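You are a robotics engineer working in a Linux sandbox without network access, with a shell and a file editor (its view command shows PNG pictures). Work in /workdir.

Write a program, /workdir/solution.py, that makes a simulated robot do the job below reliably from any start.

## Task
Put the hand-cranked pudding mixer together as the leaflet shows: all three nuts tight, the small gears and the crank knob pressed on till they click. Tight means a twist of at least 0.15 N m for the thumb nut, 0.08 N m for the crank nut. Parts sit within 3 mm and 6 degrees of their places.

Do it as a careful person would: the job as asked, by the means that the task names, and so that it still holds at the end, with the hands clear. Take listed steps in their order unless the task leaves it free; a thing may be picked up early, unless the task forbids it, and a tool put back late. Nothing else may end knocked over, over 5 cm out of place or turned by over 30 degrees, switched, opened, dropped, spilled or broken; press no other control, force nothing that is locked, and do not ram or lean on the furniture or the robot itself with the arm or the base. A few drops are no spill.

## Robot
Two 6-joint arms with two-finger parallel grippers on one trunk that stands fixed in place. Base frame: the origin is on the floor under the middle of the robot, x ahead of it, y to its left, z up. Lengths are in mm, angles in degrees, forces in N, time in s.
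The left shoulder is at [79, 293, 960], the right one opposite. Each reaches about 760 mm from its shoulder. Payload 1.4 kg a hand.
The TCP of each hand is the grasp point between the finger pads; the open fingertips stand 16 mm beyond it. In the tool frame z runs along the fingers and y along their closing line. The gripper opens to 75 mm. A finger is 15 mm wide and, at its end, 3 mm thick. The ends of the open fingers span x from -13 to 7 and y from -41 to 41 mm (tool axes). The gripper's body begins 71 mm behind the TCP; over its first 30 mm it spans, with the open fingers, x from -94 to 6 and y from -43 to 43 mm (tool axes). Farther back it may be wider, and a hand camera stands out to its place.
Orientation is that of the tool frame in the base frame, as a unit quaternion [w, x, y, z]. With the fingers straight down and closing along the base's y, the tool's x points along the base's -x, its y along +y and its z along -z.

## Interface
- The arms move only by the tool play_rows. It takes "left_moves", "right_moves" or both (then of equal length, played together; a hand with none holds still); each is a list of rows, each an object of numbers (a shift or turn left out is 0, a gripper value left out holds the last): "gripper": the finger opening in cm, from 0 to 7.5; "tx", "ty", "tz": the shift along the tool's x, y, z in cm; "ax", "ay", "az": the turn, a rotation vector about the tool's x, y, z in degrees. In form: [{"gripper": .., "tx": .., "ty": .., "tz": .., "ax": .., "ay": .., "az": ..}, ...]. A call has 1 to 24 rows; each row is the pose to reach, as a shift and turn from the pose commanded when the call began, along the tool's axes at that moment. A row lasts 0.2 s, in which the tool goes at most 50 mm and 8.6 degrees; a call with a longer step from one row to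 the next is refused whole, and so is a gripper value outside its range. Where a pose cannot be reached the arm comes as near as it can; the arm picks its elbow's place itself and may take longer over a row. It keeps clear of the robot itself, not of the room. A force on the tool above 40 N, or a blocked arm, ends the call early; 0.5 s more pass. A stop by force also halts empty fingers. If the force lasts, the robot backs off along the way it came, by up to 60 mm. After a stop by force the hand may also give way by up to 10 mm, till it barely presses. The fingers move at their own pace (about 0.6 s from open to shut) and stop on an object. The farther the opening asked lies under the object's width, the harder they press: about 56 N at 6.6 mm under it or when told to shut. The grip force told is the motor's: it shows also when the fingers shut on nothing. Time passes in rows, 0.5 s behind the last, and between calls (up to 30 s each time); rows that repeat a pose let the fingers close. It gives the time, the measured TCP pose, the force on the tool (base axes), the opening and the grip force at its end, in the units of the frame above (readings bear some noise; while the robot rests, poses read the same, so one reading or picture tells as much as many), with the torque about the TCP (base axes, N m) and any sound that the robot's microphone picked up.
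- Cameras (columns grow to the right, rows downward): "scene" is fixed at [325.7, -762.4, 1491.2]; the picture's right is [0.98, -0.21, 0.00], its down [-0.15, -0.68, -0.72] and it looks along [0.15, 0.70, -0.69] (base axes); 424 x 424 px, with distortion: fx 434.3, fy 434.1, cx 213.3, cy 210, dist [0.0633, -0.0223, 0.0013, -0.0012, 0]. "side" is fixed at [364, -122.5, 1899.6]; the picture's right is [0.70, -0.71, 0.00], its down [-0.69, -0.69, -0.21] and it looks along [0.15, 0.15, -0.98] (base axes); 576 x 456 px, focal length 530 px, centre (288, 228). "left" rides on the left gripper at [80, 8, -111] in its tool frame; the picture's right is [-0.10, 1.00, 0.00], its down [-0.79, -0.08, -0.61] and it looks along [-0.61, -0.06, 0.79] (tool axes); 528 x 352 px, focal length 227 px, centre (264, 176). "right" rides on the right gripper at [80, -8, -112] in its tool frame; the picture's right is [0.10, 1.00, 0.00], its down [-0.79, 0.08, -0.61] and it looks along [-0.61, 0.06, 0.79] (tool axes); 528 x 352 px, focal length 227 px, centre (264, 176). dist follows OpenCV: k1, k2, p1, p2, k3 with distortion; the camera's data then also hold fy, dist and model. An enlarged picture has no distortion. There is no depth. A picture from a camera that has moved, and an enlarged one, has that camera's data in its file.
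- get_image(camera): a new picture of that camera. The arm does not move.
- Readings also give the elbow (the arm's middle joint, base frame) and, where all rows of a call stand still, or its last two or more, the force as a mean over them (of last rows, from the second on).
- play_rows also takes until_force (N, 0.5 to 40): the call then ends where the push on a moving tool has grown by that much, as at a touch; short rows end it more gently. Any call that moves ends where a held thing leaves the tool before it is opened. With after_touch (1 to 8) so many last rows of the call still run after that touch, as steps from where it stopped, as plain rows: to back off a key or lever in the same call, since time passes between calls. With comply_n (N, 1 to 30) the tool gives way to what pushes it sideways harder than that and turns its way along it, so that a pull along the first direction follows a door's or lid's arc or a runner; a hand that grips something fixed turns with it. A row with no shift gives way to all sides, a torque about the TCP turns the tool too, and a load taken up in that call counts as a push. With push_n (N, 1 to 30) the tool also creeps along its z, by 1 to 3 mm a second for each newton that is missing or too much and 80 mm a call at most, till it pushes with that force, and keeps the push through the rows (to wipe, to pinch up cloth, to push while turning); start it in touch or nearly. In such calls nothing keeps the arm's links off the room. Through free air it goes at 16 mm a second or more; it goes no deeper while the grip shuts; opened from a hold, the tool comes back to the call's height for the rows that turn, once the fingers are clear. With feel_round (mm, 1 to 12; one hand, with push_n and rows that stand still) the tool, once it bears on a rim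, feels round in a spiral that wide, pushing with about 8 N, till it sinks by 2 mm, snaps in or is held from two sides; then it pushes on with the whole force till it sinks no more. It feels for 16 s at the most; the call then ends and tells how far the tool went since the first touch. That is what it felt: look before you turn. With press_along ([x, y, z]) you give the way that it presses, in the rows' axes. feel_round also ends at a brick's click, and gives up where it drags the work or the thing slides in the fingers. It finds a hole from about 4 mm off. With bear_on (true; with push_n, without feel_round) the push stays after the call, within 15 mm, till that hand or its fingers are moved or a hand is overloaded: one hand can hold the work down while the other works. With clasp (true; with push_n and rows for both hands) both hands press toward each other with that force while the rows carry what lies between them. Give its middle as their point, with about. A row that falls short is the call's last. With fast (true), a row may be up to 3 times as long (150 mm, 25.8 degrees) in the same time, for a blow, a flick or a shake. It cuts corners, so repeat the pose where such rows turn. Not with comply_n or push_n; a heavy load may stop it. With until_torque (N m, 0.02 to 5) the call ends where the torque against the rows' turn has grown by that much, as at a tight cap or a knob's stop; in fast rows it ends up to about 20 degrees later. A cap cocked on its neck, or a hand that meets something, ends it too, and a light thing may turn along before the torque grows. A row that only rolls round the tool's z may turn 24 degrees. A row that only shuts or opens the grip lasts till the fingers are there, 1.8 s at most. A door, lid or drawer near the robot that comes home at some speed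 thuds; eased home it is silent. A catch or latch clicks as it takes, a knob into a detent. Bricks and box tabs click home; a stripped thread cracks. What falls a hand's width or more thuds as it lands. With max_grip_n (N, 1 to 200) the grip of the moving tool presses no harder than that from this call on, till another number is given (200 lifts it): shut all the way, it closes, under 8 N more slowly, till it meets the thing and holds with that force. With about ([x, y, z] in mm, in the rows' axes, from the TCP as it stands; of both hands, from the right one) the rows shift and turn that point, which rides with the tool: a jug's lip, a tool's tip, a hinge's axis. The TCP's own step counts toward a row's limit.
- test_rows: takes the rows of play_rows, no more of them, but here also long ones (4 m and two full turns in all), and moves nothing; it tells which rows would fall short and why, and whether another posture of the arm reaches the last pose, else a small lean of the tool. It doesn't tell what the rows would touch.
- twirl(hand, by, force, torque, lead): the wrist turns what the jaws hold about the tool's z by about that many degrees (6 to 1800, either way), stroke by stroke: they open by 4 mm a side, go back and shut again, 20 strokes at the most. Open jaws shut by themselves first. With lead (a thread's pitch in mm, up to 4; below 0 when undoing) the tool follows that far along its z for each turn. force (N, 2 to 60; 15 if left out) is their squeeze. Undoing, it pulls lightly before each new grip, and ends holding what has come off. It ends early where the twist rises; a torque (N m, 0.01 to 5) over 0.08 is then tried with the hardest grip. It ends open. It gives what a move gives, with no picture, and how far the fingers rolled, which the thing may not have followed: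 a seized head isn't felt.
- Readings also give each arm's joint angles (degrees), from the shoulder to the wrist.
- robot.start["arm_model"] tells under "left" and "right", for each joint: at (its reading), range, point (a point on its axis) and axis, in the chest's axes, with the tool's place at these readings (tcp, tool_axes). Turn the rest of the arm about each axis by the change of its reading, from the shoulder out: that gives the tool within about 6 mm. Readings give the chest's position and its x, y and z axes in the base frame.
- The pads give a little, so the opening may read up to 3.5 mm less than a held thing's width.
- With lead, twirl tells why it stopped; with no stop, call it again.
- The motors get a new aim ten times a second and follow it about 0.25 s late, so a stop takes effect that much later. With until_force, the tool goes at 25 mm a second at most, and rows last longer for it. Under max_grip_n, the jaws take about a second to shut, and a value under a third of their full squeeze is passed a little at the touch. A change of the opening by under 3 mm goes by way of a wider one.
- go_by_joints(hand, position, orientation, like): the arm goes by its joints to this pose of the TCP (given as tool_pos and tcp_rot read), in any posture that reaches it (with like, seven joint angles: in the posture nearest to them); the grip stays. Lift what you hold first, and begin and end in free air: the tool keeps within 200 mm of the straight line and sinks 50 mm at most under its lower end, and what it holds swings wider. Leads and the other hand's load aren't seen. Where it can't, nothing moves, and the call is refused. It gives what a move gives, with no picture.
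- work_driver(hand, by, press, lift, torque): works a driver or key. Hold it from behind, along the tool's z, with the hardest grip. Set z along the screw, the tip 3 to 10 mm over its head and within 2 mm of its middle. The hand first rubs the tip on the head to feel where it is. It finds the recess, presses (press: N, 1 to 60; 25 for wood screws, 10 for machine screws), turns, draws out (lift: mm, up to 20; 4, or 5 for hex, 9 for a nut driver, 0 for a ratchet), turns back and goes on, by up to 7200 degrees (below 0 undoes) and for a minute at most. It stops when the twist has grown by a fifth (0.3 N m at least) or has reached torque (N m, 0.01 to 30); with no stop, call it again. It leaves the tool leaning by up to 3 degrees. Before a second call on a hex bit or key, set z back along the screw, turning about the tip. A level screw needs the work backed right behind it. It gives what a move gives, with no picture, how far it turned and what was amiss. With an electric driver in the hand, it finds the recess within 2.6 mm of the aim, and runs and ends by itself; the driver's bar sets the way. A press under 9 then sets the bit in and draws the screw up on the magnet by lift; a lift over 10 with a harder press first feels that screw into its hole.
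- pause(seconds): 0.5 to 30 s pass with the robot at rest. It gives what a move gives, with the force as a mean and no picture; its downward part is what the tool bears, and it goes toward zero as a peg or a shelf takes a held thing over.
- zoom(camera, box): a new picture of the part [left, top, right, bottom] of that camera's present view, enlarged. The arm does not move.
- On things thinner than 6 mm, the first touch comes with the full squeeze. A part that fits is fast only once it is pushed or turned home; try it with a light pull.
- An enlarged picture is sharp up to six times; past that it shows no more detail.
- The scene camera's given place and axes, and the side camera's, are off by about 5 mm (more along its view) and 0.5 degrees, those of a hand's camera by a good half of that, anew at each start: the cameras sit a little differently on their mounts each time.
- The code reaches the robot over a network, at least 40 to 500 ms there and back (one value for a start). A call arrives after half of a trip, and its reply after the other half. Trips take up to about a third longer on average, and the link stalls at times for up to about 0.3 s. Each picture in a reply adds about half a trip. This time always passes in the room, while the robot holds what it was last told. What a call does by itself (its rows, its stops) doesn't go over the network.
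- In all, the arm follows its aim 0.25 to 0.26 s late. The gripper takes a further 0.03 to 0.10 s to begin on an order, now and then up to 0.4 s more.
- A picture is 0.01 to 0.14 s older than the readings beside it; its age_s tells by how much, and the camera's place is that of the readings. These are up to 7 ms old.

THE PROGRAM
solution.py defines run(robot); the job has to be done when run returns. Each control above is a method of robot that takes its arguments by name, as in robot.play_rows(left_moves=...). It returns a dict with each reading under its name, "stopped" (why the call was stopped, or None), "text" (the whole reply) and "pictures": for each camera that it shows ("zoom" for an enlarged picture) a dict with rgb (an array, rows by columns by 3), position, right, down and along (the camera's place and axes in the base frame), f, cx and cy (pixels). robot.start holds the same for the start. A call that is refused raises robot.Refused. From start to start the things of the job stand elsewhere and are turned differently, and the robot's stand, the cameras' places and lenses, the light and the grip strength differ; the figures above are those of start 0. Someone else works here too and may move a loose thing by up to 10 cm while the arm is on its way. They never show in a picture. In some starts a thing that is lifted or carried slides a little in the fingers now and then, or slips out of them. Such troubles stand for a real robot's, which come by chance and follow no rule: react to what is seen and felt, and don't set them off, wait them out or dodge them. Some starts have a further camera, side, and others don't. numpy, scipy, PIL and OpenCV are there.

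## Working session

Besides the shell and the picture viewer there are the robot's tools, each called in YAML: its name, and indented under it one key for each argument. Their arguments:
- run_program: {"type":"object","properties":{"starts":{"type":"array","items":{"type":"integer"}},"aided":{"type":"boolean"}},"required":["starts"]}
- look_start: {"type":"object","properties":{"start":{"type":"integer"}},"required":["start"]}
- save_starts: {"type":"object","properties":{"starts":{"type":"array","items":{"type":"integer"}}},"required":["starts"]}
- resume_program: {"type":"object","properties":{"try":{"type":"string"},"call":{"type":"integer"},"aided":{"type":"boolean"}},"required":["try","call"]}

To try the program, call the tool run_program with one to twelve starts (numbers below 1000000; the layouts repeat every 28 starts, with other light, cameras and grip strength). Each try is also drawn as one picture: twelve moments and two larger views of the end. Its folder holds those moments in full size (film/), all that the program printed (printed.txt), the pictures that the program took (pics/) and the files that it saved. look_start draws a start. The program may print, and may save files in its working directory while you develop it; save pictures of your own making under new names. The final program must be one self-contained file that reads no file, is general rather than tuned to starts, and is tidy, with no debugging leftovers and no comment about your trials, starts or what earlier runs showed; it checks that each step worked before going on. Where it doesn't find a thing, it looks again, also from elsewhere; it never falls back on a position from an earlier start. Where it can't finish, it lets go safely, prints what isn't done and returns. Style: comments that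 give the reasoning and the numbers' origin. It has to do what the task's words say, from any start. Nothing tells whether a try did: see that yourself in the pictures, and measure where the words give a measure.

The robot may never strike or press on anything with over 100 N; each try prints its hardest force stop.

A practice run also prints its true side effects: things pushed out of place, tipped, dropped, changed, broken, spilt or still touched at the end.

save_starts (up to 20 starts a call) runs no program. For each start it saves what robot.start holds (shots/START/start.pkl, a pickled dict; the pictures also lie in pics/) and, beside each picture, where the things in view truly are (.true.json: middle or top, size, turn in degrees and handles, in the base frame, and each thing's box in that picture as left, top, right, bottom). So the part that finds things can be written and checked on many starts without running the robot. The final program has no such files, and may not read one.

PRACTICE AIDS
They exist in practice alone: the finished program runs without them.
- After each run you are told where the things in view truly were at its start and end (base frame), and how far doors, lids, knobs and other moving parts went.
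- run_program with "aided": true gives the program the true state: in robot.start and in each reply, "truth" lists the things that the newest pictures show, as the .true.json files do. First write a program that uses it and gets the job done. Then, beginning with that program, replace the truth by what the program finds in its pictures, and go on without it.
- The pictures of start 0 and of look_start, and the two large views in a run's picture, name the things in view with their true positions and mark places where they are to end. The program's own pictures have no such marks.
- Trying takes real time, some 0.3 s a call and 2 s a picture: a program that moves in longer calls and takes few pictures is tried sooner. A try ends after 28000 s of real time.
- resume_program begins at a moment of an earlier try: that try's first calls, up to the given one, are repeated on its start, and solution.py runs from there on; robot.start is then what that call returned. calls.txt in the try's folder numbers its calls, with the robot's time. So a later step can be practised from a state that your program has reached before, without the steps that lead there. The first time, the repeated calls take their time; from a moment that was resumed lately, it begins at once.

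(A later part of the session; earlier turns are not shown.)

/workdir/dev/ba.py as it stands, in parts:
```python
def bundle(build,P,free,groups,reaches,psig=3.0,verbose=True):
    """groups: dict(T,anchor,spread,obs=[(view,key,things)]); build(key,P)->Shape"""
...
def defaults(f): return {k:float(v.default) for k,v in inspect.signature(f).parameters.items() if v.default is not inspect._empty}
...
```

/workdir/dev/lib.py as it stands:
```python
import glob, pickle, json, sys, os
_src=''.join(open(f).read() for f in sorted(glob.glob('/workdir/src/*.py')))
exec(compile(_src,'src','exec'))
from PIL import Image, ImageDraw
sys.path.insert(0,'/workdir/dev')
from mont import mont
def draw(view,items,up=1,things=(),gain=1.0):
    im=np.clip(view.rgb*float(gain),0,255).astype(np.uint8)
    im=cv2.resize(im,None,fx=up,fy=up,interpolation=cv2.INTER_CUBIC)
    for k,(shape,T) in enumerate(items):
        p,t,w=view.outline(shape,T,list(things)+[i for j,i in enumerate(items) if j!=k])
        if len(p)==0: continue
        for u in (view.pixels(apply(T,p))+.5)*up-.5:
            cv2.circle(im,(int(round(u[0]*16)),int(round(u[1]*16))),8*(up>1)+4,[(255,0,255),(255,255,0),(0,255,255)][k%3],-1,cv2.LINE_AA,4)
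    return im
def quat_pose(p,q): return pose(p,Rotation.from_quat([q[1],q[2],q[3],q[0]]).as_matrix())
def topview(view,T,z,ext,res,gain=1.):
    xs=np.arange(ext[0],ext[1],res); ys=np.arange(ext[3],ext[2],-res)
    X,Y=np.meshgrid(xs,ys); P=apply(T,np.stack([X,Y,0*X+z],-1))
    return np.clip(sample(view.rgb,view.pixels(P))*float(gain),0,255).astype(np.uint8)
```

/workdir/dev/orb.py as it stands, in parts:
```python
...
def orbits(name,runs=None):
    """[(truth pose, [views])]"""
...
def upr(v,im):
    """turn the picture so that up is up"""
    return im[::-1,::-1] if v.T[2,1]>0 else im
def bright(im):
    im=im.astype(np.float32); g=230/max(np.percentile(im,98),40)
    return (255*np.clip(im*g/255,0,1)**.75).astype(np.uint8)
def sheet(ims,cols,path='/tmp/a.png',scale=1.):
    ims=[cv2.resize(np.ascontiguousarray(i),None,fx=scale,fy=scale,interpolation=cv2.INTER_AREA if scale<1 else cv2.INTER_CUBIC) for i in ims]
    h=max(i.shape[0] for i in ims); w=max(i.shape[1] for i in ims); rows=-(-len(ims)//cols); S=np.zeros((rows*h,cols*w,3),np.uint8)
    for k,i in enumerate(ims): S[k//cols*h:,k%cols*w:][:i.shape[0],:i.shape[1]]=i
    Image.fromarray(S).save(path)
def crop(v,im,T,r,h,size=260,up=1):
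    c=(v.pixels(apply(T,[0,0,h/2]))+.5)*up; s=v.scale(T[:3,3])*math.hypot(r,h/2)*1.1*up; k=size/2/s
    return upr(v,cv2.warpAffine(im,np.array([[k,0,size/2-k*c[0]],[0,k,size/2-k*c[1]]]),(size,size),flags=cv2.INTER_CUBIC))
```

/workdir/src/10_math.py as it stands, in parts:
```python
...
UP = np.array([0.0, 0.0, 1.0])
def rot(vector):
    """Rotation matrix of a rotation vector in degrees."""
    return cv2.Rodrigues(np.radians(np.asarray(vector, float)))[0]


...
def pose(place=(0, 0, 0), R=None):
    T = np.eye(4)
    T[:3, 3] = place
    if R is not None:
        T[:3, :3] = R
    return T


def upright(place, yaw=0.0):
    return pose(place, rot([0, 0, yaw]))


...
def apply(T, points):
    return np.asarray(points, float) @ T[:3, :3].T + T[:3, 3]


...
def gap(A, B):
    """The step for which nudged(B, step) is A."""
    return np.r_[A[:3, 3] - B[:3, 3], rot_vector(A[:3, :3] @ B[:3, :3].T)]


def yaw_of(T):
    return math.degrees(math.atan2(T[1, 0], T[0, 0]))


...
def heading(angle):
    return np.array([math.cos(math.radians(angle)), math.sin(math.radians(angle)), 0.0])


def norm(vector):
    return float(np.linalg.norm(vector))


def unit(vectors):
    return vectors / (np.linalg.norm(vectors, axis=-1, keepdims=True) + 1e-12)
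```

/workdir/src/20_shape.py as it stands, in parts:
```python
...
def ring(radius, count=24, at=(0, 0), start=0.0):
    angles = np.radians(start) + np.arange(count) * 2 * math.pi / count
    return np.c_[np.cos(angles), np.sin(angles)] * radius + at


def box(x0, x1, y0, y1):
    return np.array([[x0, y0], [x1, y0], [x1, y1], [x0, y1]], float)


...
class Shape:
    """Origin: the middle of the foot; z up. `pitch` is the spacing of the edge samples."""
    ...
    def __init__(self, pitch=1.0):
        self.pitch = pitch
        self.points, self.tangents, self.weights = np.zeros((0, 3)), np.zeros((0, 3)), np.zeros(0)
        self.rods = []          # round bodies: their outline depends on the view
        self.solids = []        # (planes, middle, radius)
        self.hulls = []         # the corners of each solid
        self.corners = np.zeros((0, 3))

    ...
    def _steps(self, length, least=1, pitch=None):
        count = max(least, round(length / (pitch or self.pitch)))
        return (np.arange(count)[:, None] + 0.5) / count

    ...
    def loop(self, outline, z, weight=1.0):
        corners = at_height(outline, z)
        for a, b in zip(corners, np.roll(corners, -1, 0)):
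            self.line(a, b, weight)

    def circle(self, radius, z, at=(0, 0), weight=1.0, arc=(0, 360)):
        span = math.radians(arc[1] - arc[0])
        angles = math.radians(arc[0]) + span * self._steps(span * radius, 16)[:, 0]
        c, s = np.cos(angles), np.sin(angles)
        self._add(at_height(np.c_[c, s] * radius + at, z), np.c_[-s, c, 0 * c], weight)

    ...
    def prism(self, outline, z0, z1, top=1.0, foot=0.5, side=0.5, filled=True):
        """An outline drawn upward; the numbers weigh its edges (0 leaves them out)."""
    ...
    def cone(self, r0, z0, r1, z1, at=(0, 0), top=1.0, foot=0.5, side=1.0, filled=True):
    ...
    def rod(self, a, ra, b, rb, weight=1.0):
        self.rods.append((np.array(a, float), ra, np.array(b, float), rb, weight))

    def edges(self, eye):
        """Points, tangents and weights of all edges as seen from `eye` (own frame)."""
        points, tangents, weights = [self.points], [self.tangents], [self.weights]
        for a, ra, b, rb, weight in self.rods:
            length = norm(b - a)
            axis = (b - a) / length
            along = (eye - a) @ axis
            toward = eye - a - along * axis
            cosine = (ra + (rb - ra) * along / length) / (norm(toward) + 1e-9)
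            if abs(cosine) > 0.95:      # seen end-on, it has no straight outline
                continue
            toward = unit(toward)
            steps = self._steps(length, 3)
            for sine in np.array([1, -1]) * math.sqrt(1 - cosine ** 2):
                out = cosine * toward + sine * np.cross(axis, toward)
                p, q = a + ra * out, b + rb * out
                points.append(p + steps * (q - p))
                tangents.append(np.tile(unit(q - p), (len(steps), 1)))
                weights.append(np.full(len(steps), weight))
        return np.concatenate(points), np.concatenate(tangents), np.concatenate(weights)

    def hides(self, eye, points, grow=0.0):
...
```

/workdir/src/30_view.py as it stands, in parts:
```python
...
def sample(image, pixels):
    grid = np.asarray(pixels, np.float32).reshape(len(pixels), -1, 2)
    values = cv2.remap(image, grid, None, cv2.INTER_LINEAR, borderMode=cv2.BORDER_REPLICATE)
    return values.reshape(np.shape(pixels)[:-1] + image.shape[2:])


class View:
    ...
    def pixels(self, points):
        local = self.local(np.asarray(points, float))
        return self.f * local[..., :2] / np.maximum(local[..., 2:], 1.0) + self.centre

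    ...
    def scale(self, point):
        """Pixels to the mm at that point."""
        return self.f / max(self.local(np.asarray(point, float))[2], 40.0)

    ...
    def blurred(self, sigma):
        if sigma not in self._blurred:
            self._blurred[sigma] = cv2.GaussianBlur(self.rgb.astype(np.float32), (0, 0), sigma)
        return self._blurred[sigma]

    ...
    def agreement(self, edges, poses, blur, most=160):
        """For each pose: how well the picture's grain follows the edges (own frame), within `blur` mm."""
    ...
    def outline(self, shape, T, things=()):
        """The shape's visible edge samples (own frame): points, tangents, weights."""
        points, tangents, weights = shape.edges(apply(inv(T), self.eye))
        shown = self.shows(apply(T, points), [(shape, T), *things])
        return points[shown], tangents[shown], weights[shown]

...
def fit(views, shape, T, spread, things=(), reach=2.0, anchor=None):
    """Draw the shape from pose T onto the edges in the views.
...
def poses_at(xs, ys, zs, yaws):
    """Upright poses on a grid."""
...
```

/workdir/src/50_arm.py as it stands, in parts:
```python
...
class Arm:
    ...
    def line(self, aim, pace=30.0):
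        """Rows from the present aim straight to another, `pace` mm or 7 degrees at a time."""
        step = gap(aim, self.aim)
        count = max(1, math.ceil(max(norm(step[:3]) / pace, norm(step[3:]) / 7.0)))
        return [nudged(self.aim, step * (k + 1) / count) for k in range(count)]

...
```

View /tmp/a.png

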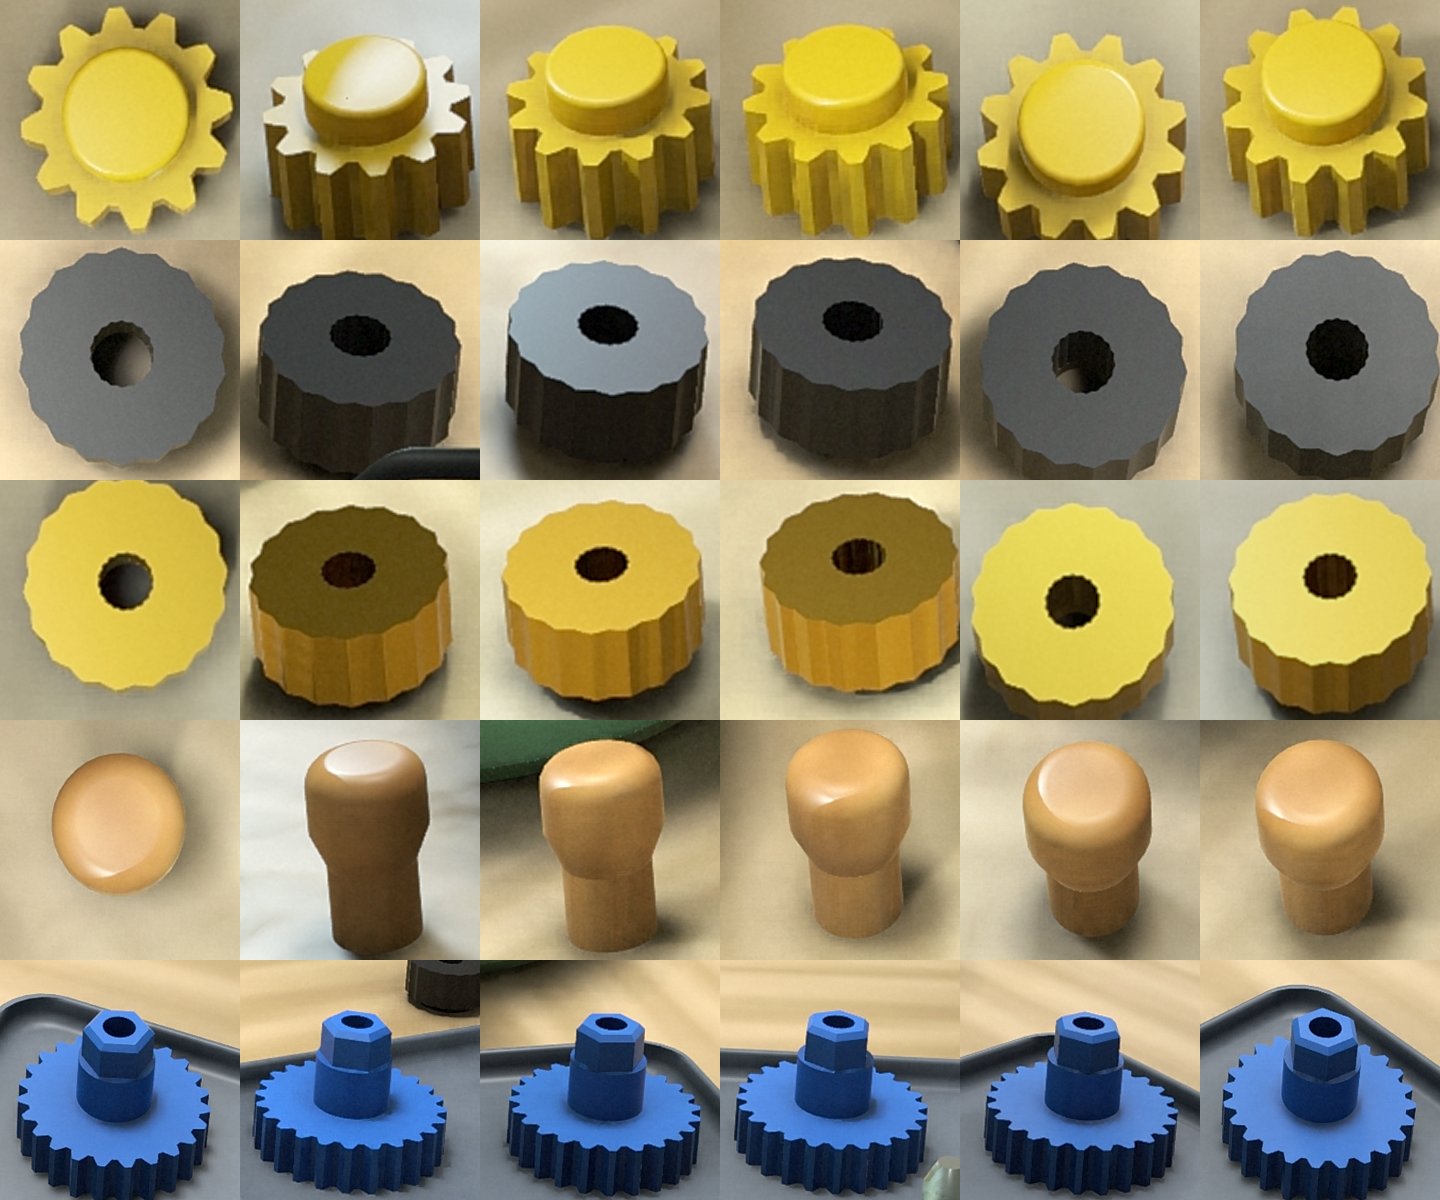

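```bash
cd /workdir; cat > /tmp/m.py <<'E'
exec(open('/workdir/dev/orb.py').read())
ims=[]
for n,ks in(('wire beater',(0,1,3)),('gear bridge',(0,1,2)),('gear cover',(0,1,2)),('crank arm',(0,1,2))):
    T,vs,t=orbits(n,['010_start0'])[0]; print(n,t['yaw'],[round(float(v.scale(T[:3,3])),1) for v in vs])
    ims+=[bright(upr(vs[k],vs[k].rgb)) for k in ks]
sheet(ims,3,scale=.95)
E
python3 /tmp/m.py
```

```text
wire beater 52.0 [3.4, 2.5, 2.5, 2.6, 2.8, 2.5]
gear bridge -85.0 [1.0, 2.0, 1.9, 1.3, 1.1, 1.7]
gear cover 47.0 [2.1, 3.3, 3.2, 2.2, 3.1, 2.8]
crank arm 119.0 [3.8, 3.5, 3.5, 4.1, 4.1, 3.9]
```

View /tmp/a.png

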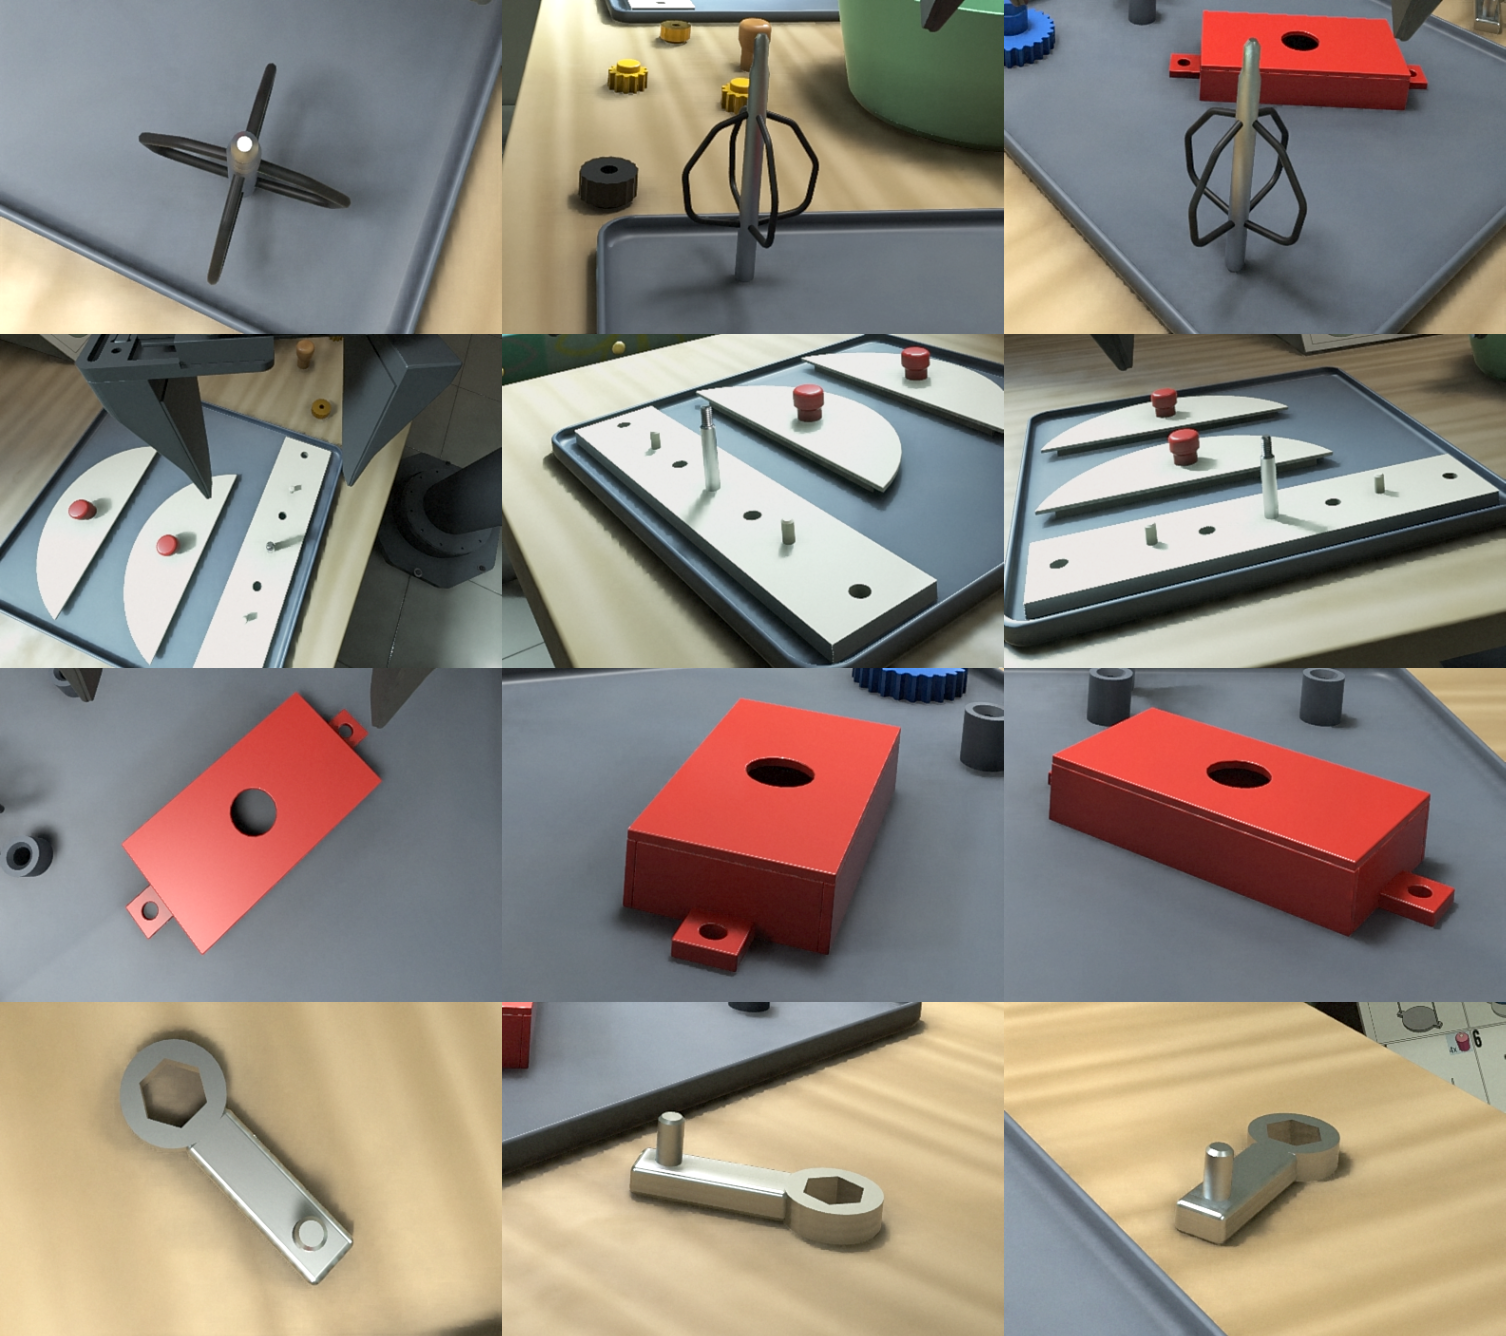

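```bash
cd /workdir; cat > /tmp/m.py <<'E'
exec(open('/workdir/dev/orb.py').read())
ims=[]
def grid(im,ext,res,st):
    im=np.ascontiguousarray(bright(im))
    for x in range(int(math.ceil(ext[0]/st))*st,int(ext[1]),st):
        u=int((x-ext[0])/res); cv2.line(im,(u,0),(u,6),(255,0,255)); cv2.putText(im,str(x),(u-8,17),0,.33,(255,0,255))
        for y in range(int(math.ceil(ext[2]/st))*st,int(ext[3]),st): im[min(int((ext[3]-y)/res),len(im)-1),max(u-1,0):u+1]=(0,255,255)
    for y in range(int(math.ceil(ext[2]/st))*st,int(ext[3]),st): cv2.putText(im,str(y),(0,int((ext[3]-y)/res)+3),0,.33,(255,0,255))
    return im
for n,k,z,r,st in(('large gear',5,10,27,5),('crank arm',0,8,42,10),('splash lid',0,8,100,20),('grey gear tray',0,12,170,50),('grey lid tray',0,12,170,50)):
    T,vs,t=orbits(n,['010_start0'])[0]; ext=[-r,r,-r,r]; ims.append(grid(topview(vs[k],T,z,ext,r/220),ext,r/220,st)); print(t)
T,vs,t=orbits('wire beater',['010_start0'])[0]
S=T@pose(R=rot([90,0,0])); ext=[-55,55,-3,107]
k=int(np.argmax([abs(unit(v.eye-T[:3,3])@T[:3,1]) for v in vs])); ims.append(grid(topview(vs[k],S,0,ext,.25),ext,.25,10))
sheet(ims,3)
E
python3 /tmp/m.py
```

```text
{'name': 'large gear', 'centre': [659.0, -105.0, 741.0], 'size': [47.0, 46.0, 34.0], 'yaw': 22.0, 'tilt': 0, 'foot_top_z': [724.0, 758.0]}
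{'name': 'crank arm', 'centre': [508.0, -391.0, 731.0], 'size': [73.0, 29.0, 23.0], 'yaw': 119.0, 'tilt': 0, 'foot_top_z': [720.0, 743.0]}
{'name': 'splash lid', 'centre': [539.0, 448.0, 738.0], 'size': [186.0, 68.0, 28.0], 'yaw': -85.0, 'tilt': 0, 'foot_top_z': [724.0, 752.0]}
{'name': 'grey gear tray', 'centre': [548.0, -196.0, 732.0], 'size': [275.0, 300.0, 24.0], 'yaw': -90.0, 'tilt': 0, 'foot_top_z': [720.0, 744.0]}
{'name': 'grey lid tray', 'centre': [550.0, 417.0, 726.0], 'size': [275.0, 300.0, 12.0], 'yaw': -85.0, 'tilt': 0, 'foot_top_z': [720.0, 732.0]}
```

View /tmp/a.png

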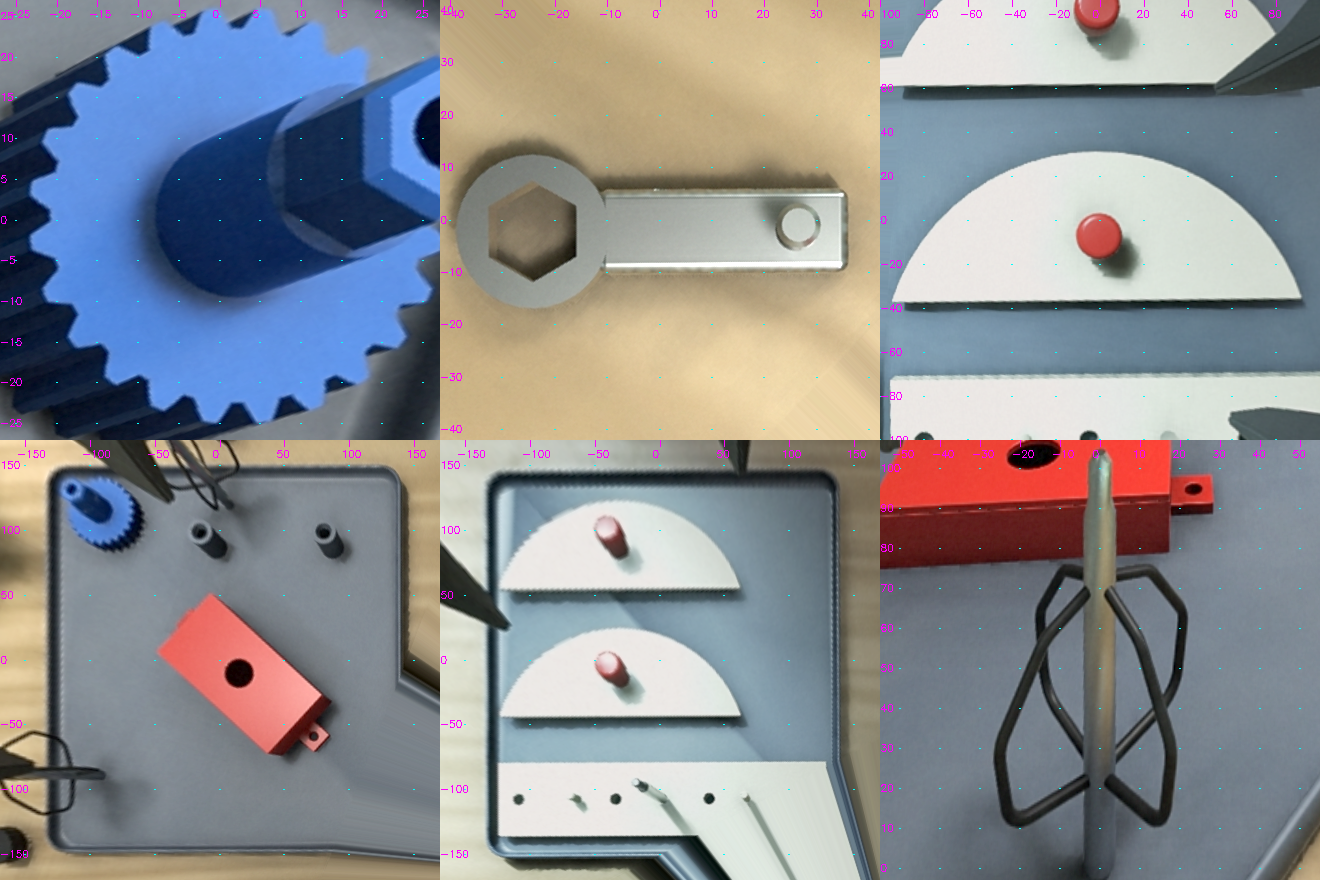

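```bash
cd /workdir; python3 - <<'E'
p='/workdir/src/20_shape.py'; s=open(p).read()
s=s.replace("        self.solids = []","        self.shoulders = []     # rounded top edges: likewise\n        self.solids = []")
s=s.replace('''    def edges(self, eye):''','''    def shoulder(self, radius, z, rounding, at=(0, 0)):
        """The rounded edge of an upright round body with its top at z."""
        self.shoulders.append((np.array([*at, z - rounding]), radius - rounding, rounding))
        self.cone(radius, z - rounding, radius - 0.6 * rounding, z, at, top=0, foot=0, side=0)

    def edges(self, eye):''')
s=s.replace('''        return np.concatenate(points), np.concatenate(tangents), np.concatenate(weights)
''','''        for middle, radius, rounding in self.shoulders:
            sight = unit(middle - eye)
            angles = math.atan2(sight[1], sight[0]) + (self._steps(3 * (radius + rounding), 8) - 0.5) * math.pi
            out = np.c_[np.cos(angles), np.sin(angles), 0 * angles]
            normals = unit(abs(sight[2]) * out + (out @ sight)[:, None] * UP)      # at right angles to the sight
            points.append(middle + radius * out + rounding * normals)
            tangents.append(np.cross(normals, sight))
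            weights.append(np.ones(len(out)))
        return np.concatenate(points), unit(np.concatenate(tangents)), np.concatenate(weights)
''')
s=s.replace('''def box(x0''','''def cog(count, *corners):
    """Outline with `count` teeth, each made of corners (radius, degrees from the tooth's middle)."""
    return np.array([radius * heading(k * 360 / count + angle)[:2] for k in range(count) for radius, angle in corners])


def box(x0''')
open(p,'w').write(s)
E
cat > dev/shapes1.py <<'E'
def small_gear(rt=11.7,rr=9.7,at=3.5,ar=9.5,h=13,rc=6.8,H=17,rd=.8):
    s=Shape(.7); o=cog(12,(rr,-ar),(rt,-at),(rt,at),(rr,ar))
    s.prism(o,0,h,foot=.3,side=0,filled=False); s.cone(rr,0,rr,h,top=0,foot=0,side=0)
    for k in range(12):
        s.prism(o[4*k:4*k+4],0,h,top=0,foot=0,side=0)
        for c in o[4*k+1:4*k+3]: s.line([*c,0],[*c,h],.2)
    s.cone(rc,h,rc,H-rd,top=.3,foot=.5); s.shoulder(rc,H,rd)
    return s
def nut(rt,rr,z0,H,rh,rc):
    s=Shape(.7); o=cog(16,(rt,0),(rr,11.25))
    s.prism(o,z0,H,foot=.7,side=0,filled=False); s.cone(rr,z0,rr,H,top=0,foot=0,side=0); s.rod([0,0,z0],(rt+rr)/2+.15,[0,0,H],(rt+rr)/2+.15)
    s.circle(rh,H,weight=2); s.cone(rc,0,rc,z0,top=0,foot=.5)
    return s
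def thumb_nut(rt=14.1,rr=13.4,z0=3,H=15,rh=4.2,rc=11): return nut(rt,rr,z0,H,rh,rc)
def crank_nut(rt=12.1,rr=11.5,z0=3,H=13,rh=3.3,rc=9): return nut(rt,rr,z0,H,rh,rc)
def knob(rs=9.3,z1=17,rn=9.6,z2=23,R=12,H=36,rd=3.5):
    s=Shape(.7); s.cone(rs,0,rs,z1,top=0,foot=1); s.cone(rn,z1,R,z2,top=.5,foot=.5); s.cone(R,z2,R,H-rd,top=0,foot=0); s.shoulder(R,H,rd)
    return s
def large_gear(rt=24,rr=22,at=1.6,ar=4.4,h=9,rh=9.3,z1=22,rx=9,z2=33,rx2=7.8,H=34,ro=4.2,N=26):
    N=round(N); s=Shape(.9); o=cog(N,(rr,-ar),(rt,-at),(rt,at),(rr,ar))
    s.prism(o,0,h,foot=.3,side=0,filled=False); s.cone(rr+.7,0,rr+.7,h,top=0,foot=0,side=0); s.rod([0,0,0],rt-.1,[0,0,h],rt-.1)
    s.cone(rh,h,rh,z1,top=.5,foot=1); s.prism(ring(rx,6,start=30),z1,z2,side=1); s.loop(ring(rx2,6,start=30),H); s.circle(ro,H,weight=2)
    return s
def beater(r=4,z1=88,r2=3.2,z2=90,z3=99,r3=1.6,H=104,w=1.3,a0=4,b0=24,a1=26,b1=29,a2=30.3,b2=45,a3=20,b3=68,a4=4,b4=73,rf=3.5):
    s=Shape(1.2); s.cone(r,1,r,z1,top=0,foot=0); s.circle(rf,0); s.cone(r2,z2,r2,z3,top=0,foot=0); s.cone(r2,z3,r3,H,foot=0)
    for k in range(4):
        P=[a*heading(90*k)+b*UP for a,b in((a0,b0),(a1,b1),(a2,b2),(a3,b3),(a4,b4))]
        for a,b in zip(P,P[1:]): s.rod(a,w,b,w,.6)
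    return s
def bridge(L=126,W=28,h=8,sx=111,sr=4.6,bx=36,br=4.6,px=64,pr=2.8,pz=20,ra=4,za=42,rt=3,H=54):
    s=Shape(1.5); s.prism(box(-L,L,-W,W),0,h); s.pitch=.8
    for g in(-1,1):
        s.circle(sr,h,(g*sx,0)); s.circle(br,h,(g*bx,0)); s.cone(pr,h,pr,pz,(g*px,0),top=.5,foot=.3,side=.5)
    s.cone(ra,h,ra,za,top=.3,foot=.3,side=.6); s.cone(rt,za,rt,H,top=.6,foot=0)
    return s
def cover(L=57,W=29.5,H=23,ro=11,tx=73,tw=9,th=5,px=64,pr=3.6):
    s=Shape(1.2); s.prism(box(-L,L,-W,W),0,H); s.circle(ro,H)
    for g in(-1,1): s.prism(box(g*L,g*tx,-tw,tw),0,th); s.circle(pr,th,(g*px,0))
    return s
def crank(R=14.5,h=8,rx=9.6,x0=13,x1=59.5,w=7.6,hb=8,px=50,pr=4,pz=21.5,pt=3,H=23):
    s=Shape(.8); s.cone(R,0,R,h,top=0,foot=.5); s.circle(R,h,arc=(32,328)); s.loop(ring(rx,6,start=30),h,1.5)
    s.prism(box(x0,x1,-w,w),0,hb,top=0,foot=0,side=0)
    for z,k in((hb,1),(0,.5)):
        P=[[x0,-w,z],[x1,-w,z],[x1,w,z],[x0,w,z]]
        for a,b in zip(P,P[1:]): s.line(a,b,k)
    s.cone(pr,hb,pr,pz,(px,0),top=0,foot=.5); s.circle(pt,H,(px,0))
    return s
def lid(R=97.7,y0=30,z0=5,z1=8,Ru=90,yu=30,ky=62,rs=7,zs=17,rk=9.7,H=28,rd=2):
    def seg(R,y,n): a=math.asin(y/R); t=np.linspace(a,math.pi-a,n); return np.c_[np.cos(t),np.sin(t)]*R
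    s=Shape(1.5); s.prism(seg(R,y0,33),z0,z1,side=0); s.prism(seg(Ru,yu,17),0,z0,top=0,side=0); s.pitch=.8
    s.cone(rs,z1,rs,zs,(0,ky),top=0,foot=1); s.cone(rk,zs,rk,H-rd,(0,ky),top=0,foot=1); s.shoulder(rk,H,rd,(0,ky))
    return s
def rounded(a,b,r): return np.concatenate([ring(r,16,(sx*(a-r),sy*(b-r)),90*k)[:5] for k,(sx,sy) in enumerate(((1,1),(-1,1),(-1,-1),(1,-1)))])
def tray(a=137.5,b=150,r=12,zt=11,ins=2.5,H=12):
    s=Shape(4); s.prism(rounded(a,b,r),0,zt,top=1,foot=1,side=0); s.loop(rounded(a-2*ins,b-2*ins,r-2*ins),H-1,.5)
    return s
def gear_tray(a=137.5,b=150,r=12,zt=11,ins=2.5,H=12,x1=-13,x2=82,y=97,ro=9,ri=5.5,hz=24):
    s=tray(a,b,r,zt,ins,H); s.pitch=1; s.solids=[]
    s.prism(rounded(a-.5,b-.5,r),0,4,top=0,foot=0,side=0)
    for x in(x1,x2): s.cone(ro,4,ro,hz,(x,y)); s.circle(ri,hz,(x,y))
    return s
E
cat > dev/fitpart.py <<'E'
exec(open('/workdir/dev/orb.py').read()); exec(open('/workdir/dev/shapes1.py').read())
def fitpart(name,f,off=(0,0,0),yaws=(0,),fixed=(),reaches=(2,1.5,1,.7,.5),P=None,show=(0,1,3),xy=3):
    P={**defaults(f),**(P or {})}; S=f(**P); groups=[]; first=None
    for T,vs,t in orbits(name):
        if name=='wire beater' and len(vs)==6 and t['centre'][0]==383: vs=vs[:2]
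        T0=T@pose(off)
        cands=[]
        for y in yaws:
            G=T0@upright([0,0,0],y); e=[v.outline(S,G) for v in vs]
            PP=poses_at(G[0,3]+np.arange(-xy,xy+.1,1),G[1,3]+np.arange(-xy,xy+.1,1),[G[2,3]],[yaw_of(G)])
            sc=sum(v.agreement(x,PP,1) for v,x in zip(vs,e)); cands.append((sc.max(),y,PP[sc.argmax()]))
        _,y,G=max(cands,key=lambda c:c[0]); G=fit(vs,S,G,[3,3,1,.1,.1,5],reach=2).T; print(name,'yaw',y,gap(G,T0))
        for v in vs: groups.append(dict(T=G,anchor=G,spread=[1.2,1.2,.7,.2,.2,.3],obs=[(v,0,())]))
    P=bundle(lambda k,P:f(**P),P,[k for k in P if k not in fixed],groups,reaches)
    S=f(**P); out=[]
    for k in show:
        g=groups[k]; v=g['obs'][0][0]; vv=copy.copy(v); vv.rgb=bright(v.rgb); im=draw(vv,[(S,g['T'])],2)
        c=S.corners; mid=(c.min(0)+c.max(0))/2; r=np.linalg.norm((c-mid)[:,:2],axis=1).max()
        out.append(crop(v,im,g['T']@pose([mid[0],mid[1],0]),r,c[:,2].max(),360,2))
    return P,out
E
cat > /tmp/m.py <<'E'
exec(open('/workdir/dev/fitpart.py').read())
ims=[]
ims+=fitpart('small gear',small_gear,yaws=range(0,30,3),show=(0,2))[1]
ims+=fitpart('thumb nut',thumb_nut,yaws=range(0,22,3),show=(0,2))[1]
ims+=fitpart('crank nut',crank_nut,yaws=range(0,22,3),show=(0,2))[1]
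ims+=fitpart('crank knob',knob,show=(1,4))[1]
T,vs,t=orbits('large gear')[0]; G=fit(vs,large_gear(),T,[3,3,1,.1,.1,.01],reach=3).T
a=np.arange(720)/2; pr=sample(vs[5].blurred(.5),vs[5].pixels(apply(G,np.c_[23*np.cos(np.radians(a)),23*np.sin(np.radians(a)),0*a+9])))[:,2]; F=np.abs(np.fft.rfft(pr)); print('teeth',20+F[20:36].argmax())
ims+=fitpart('large gear',large_gear,yaws=range(0,180,2),fixed=['N'],P=dict(N=20+F[20:36].argmax()),show=(0,2))[1]
ims+=fitpart('crank arm',crank,off=(-22,0,0),show=(0,1))[1]
sheet(ims,4)
E
time python3 /tmp/m.py
```

```text
small gear yaw 0 [-1.16 -1.79  0.63 -0.09 -0.   -0.03]
small gear yaw 27 [ 0.91 -0.98  0.19  0.13 -0.04 29.57]
2 0.268; 1.5 0.514; 1 0.556; 0.7 0.566; 0.5 0.564; 
rt=13.38, rr=8.13, at=3.96, ar=29.69(±0.2), h=11.84, rc=7.78, H=16.43, rd=-0.01
thumb nut yaw 3 [ 0.84 -1.8  -1.49  0.31  0.14 -0.1 ]
thumb nut yaw 0 [ 1.8  -1.34 -2.41 -0.14 -0.12  0.22]
2 0.592; 1.5 0.739; 1 0.753; 0.7 0.754; 0.5 0.754; 
rt=14.24, rr=14.24, z0=2.50(±0.4), H=14.64(±0.4), rh=4.34, rc=11.69(±0.4)
crank nut yaw 15 [-1.44 -1.16 -0.32  0.09 -0.11 16.63]
2 0.73; 1.5 0.817; 1 0.83; 0.7 0.831; 0.5 0.832; 
rt=12.18, rr=12.19, z0=0.31(±0.2), H=10.46(±0.2), rh=3.27, rc=11.87
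crank knob yaw 0 [ 0.83 -1.57 -2.12  0.39 -0.25 -7.26]
2 0.574; 1.5 0.606; 1 0.699; 0.7 0.713; 0.5 0.717; 
rs=8.98, z1=15.23, rn=9.09, z2=22.02, R=12.02, H=36.25(±0.2), rd=4.79(±0.3)
teeth 22
large gear yaw 172 [  1.8    1.15  -1.2   -0.77   0.31 169.95]
2 0.382; 1.5 0.476; 1 0.483; 0.7 0.474; 0.5 0.496; 
rt=25.41, rr=22.94, at=-1.93, ar=6.06(±0.3), h=12.00, rh=10.01, z1=24.62, rx=9.76, z2=32.93, rx2=7.78, H=34.15, ro=4.15
crank arm yaw 0 [ 3.34 -2.3  -1.43  0.44 -0.04  0.69]
2 0.621; 1.5 0.642; 1 0.655; 0.7 0.66; 0.5 0.664; 
R=14.62, h=8.68, rx=9.67, x0=13.00(±3.0), x1=59.28, w=7.50, hb=7.51, px=50.74, pr=3.98, pz=21.50(±3.0), pt=3.12, H=22.38
real	0m9.438s
user	0m8.302s
sys	0m0.556s
```

View /tmp/a.png

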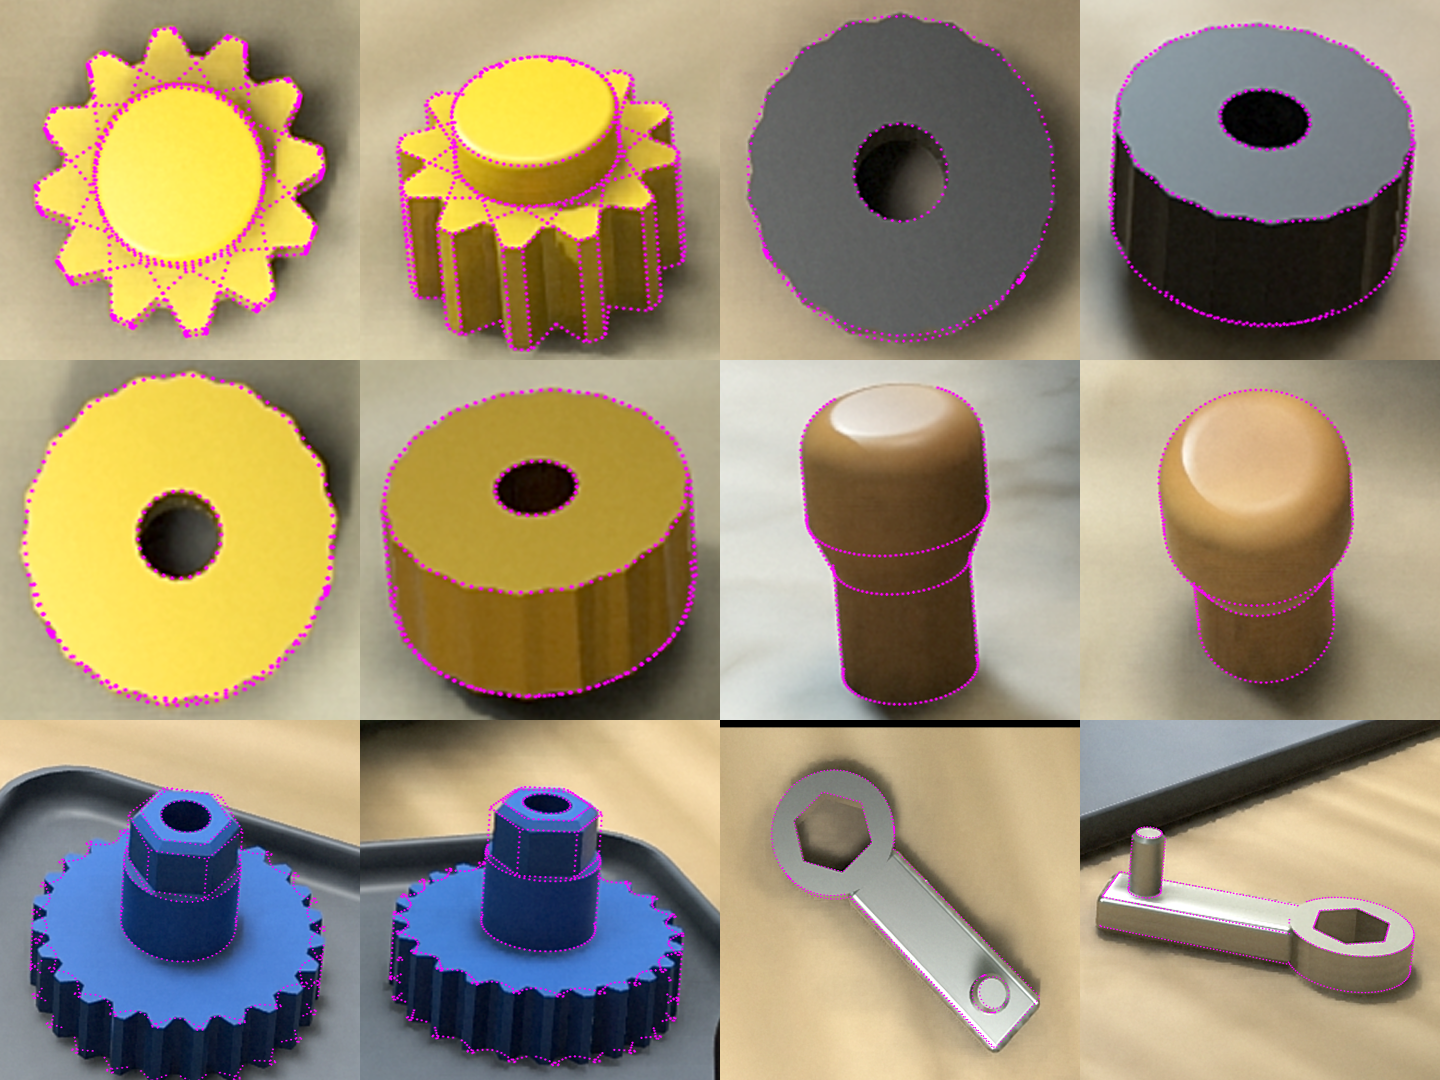

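```bash
cd /workdir; python3 - <<'E'
p='/workdir/dev/shapes1.py'; s=open(p).read()
s=s.replace("rt=11.7,rr=9.7,at=3.5,ar=9.5,h=13,rc=6.8,H=17,rd=.8","rt=13.4,rr=10.8,at=4,ar=11,h=12,rc=7.8,H=16.8,rd=.8")
s=s.replace("rt=24,rr=22,at=1.6,ar=4.4,h=9,rh=9.3,z1=22,rx=9,z2=33,rx2=7.8,H=34,ro=4.2,N=26","rt=25.4,rr=22.8,at=2,ar=5,h=12,rh=10,z1=24.5,rx=9.2,z2=33,rx2=7.8,H=34,ro=4.2,N=24,hx=30")
s=s.replace("start=30),z1,z2,side=1); s.loop(ring(rx2,6,start=30),H)","start=hx),z1,z2,side=1); s.loop(ring(rx2,6,start=hx),H)")
open(p,'w').write(s)
E
cat > /tmp/m.py <<'E'
exec(open('/workdir/dev/fitpart.py').read())
ims=[]
ims+=fitpart('small gear',small_gear,yaws=range(0,30,3),show=(2,),reaches=(1,1,.7,.5))[1]
ims+=fitpart('large gear',large_gear,yaws=(0,30),fixed=['N'],show=(0,),reaches=(1.5,1,.7,.5))[1]
ims+=fitpart('wire beater',beater,yaws=(0,45),show=(1,3),reaches=(4,3,2,1.5,1,.7))[1]
ims+=fitpart('gear bridge',bridge,show=(1,2),reaches=(3,2,1.5,1,.7))[1]
ims+=fitpart('gear cover',cover,show=(0,2),reaches=(3,2,1.5,1,.7))[1]
ims+=fitpart('splash lid',lid,off=(0,-64,0),show=(1,2),reaches=(3,2,1.5,1,.7))[1]
ims+=fitpart('grey lid tray',tray,show=(0,),reaches=(3,2,1.5,1))[1]
ims+=fitpart('grey gear tray',gear_tray,show=(0,),reaches=(3,2,1.5,1))[1]
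sheet(ims,4)
E
time python3 /tmp/m.py
```

```text
small gear yaw 0 [ 0.09 -1.53  0.1   0.21 -0.01  0.03]
small gear yaw 0 [ 2.07 -1.6  -1.18 -0.25 -0.11  0.57]
1 0.497; 1 0.681; 0.7 0.718; 0.5 0.75; 
rt=13.43, rr=10.88, at=4.00, ar=11.94, h=11.88, rc=7.80, H=16.50, rd=0.00
large gear yaw 0 [ 2.28  1.14 -2.09  0.27 -0.09 -7.2 ]
1.5 0.748; 1 0.824; 0.7 0.83; 0.5 0.832; 
rt=25.52, rr=23.00, at=2.01, ar=5.92, h=12.02, rh=10.04, z1=24.62, rx=9.35, z2=32.73, rx2=7.84, H=34.22, ro=4.17, hx=37.45
wire beater yaw 45 [ 0.87  0.42 -1.35  0.31  0.04 44.75]
wire beater yaw 45 [ 0.53 -1.62  1.    0.12  0.12 45.19]
4 0.323; 3 0.409; 2 0.492; 1.5 0.514; 1 0.566; 0.7 0.59; 
r=3.93, z1=88.00(±3.0), r2=3.00, z2=90.00(±3.0), z3=100.29(±0.2), r3=1.54, H=103.04, w=0.00, a0=4.08(±3.0), b0=23.46(±0.5), a1=26.71, b1=27.39, a2=29.82, b2=47.57, a3=17.19, b3=66.74, a4=3.73(±2.8), b4=72.33(±1.1), rf=4.05
gear bridge yaw 0 [-2.9  -1.07 -0.34  0.24 -0.23  0.15]
3 0.794; 2 0.826; 1.5 0.827; 1 0.83; 0.7 0.828; 
L=126.21, W=28.25, h=8.16, sx=110.95, sr=4.30, bx=35.93, br=4.20, px=64.94, pr=2.77, pz=19.73, ra=4.00(±3.0), za=42.58(±0.2), rt=2.95, H=52.63
gear cover yaw 0 [ 1.98  0.03 -1.79 -0.18 -0.11  0.45]
gear cover yaw 0 [-0.08 -1.22 -0.67 -0.23  0.51  0.36]
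3 0.724; 2 0.831; 1.5 0.845; 1 0.849; 0.7 0.851; 
L=55.72, W=29.53, H=22.76, ro=10.79, tx=73.31, tw=8.89, th=4.62, px=65.44, pr=3.76
splash lid yaw 0 [-1.81 -0.37  0.15  0.23  0.3   0.54]
3 0.711; 2 0.831; 1.5 0.902; 1 0.904; 0.7 0.905; 
R=97.96, y0=30.39, z0=8.19, z1=8.20, Ru=91.39(±0.2), yu=33.64, ky=59.89, rs=7.78, zs=17.30, rk=9.77, H=27.49(±0.2), rd=2.92(±0.3)
grey lid tray yaw 0 [-0.07 -1.06 -1.19  0.52 -0.    0.51]
3 0.74; 2 0.783; 1.5 0.791; 1 0.791; 
a=137.22(±0.2), b=150.76(±0.2), r=12.86(±0.3), zt=9.99, ins=1.41, H=12.40
grey gear tray yaw 0 [-1.94 -1.43 -2.1   0.02  0.11  0.23]
3 0.565; 2 0.64; 1.5 0.662; 1 0.668; 
a=137.63(±0.2), b=151.88(±0.2), r=17.65(±0.3), zt=11.00, ins=1.43, H=13.99, x1=-10.03, x2=82.50, y=92.42(±0.2), ro=9.01, ri=5.35, hz=24.18
real	0m11.572s
user	0m10.217s
sys	0m0.484s
```

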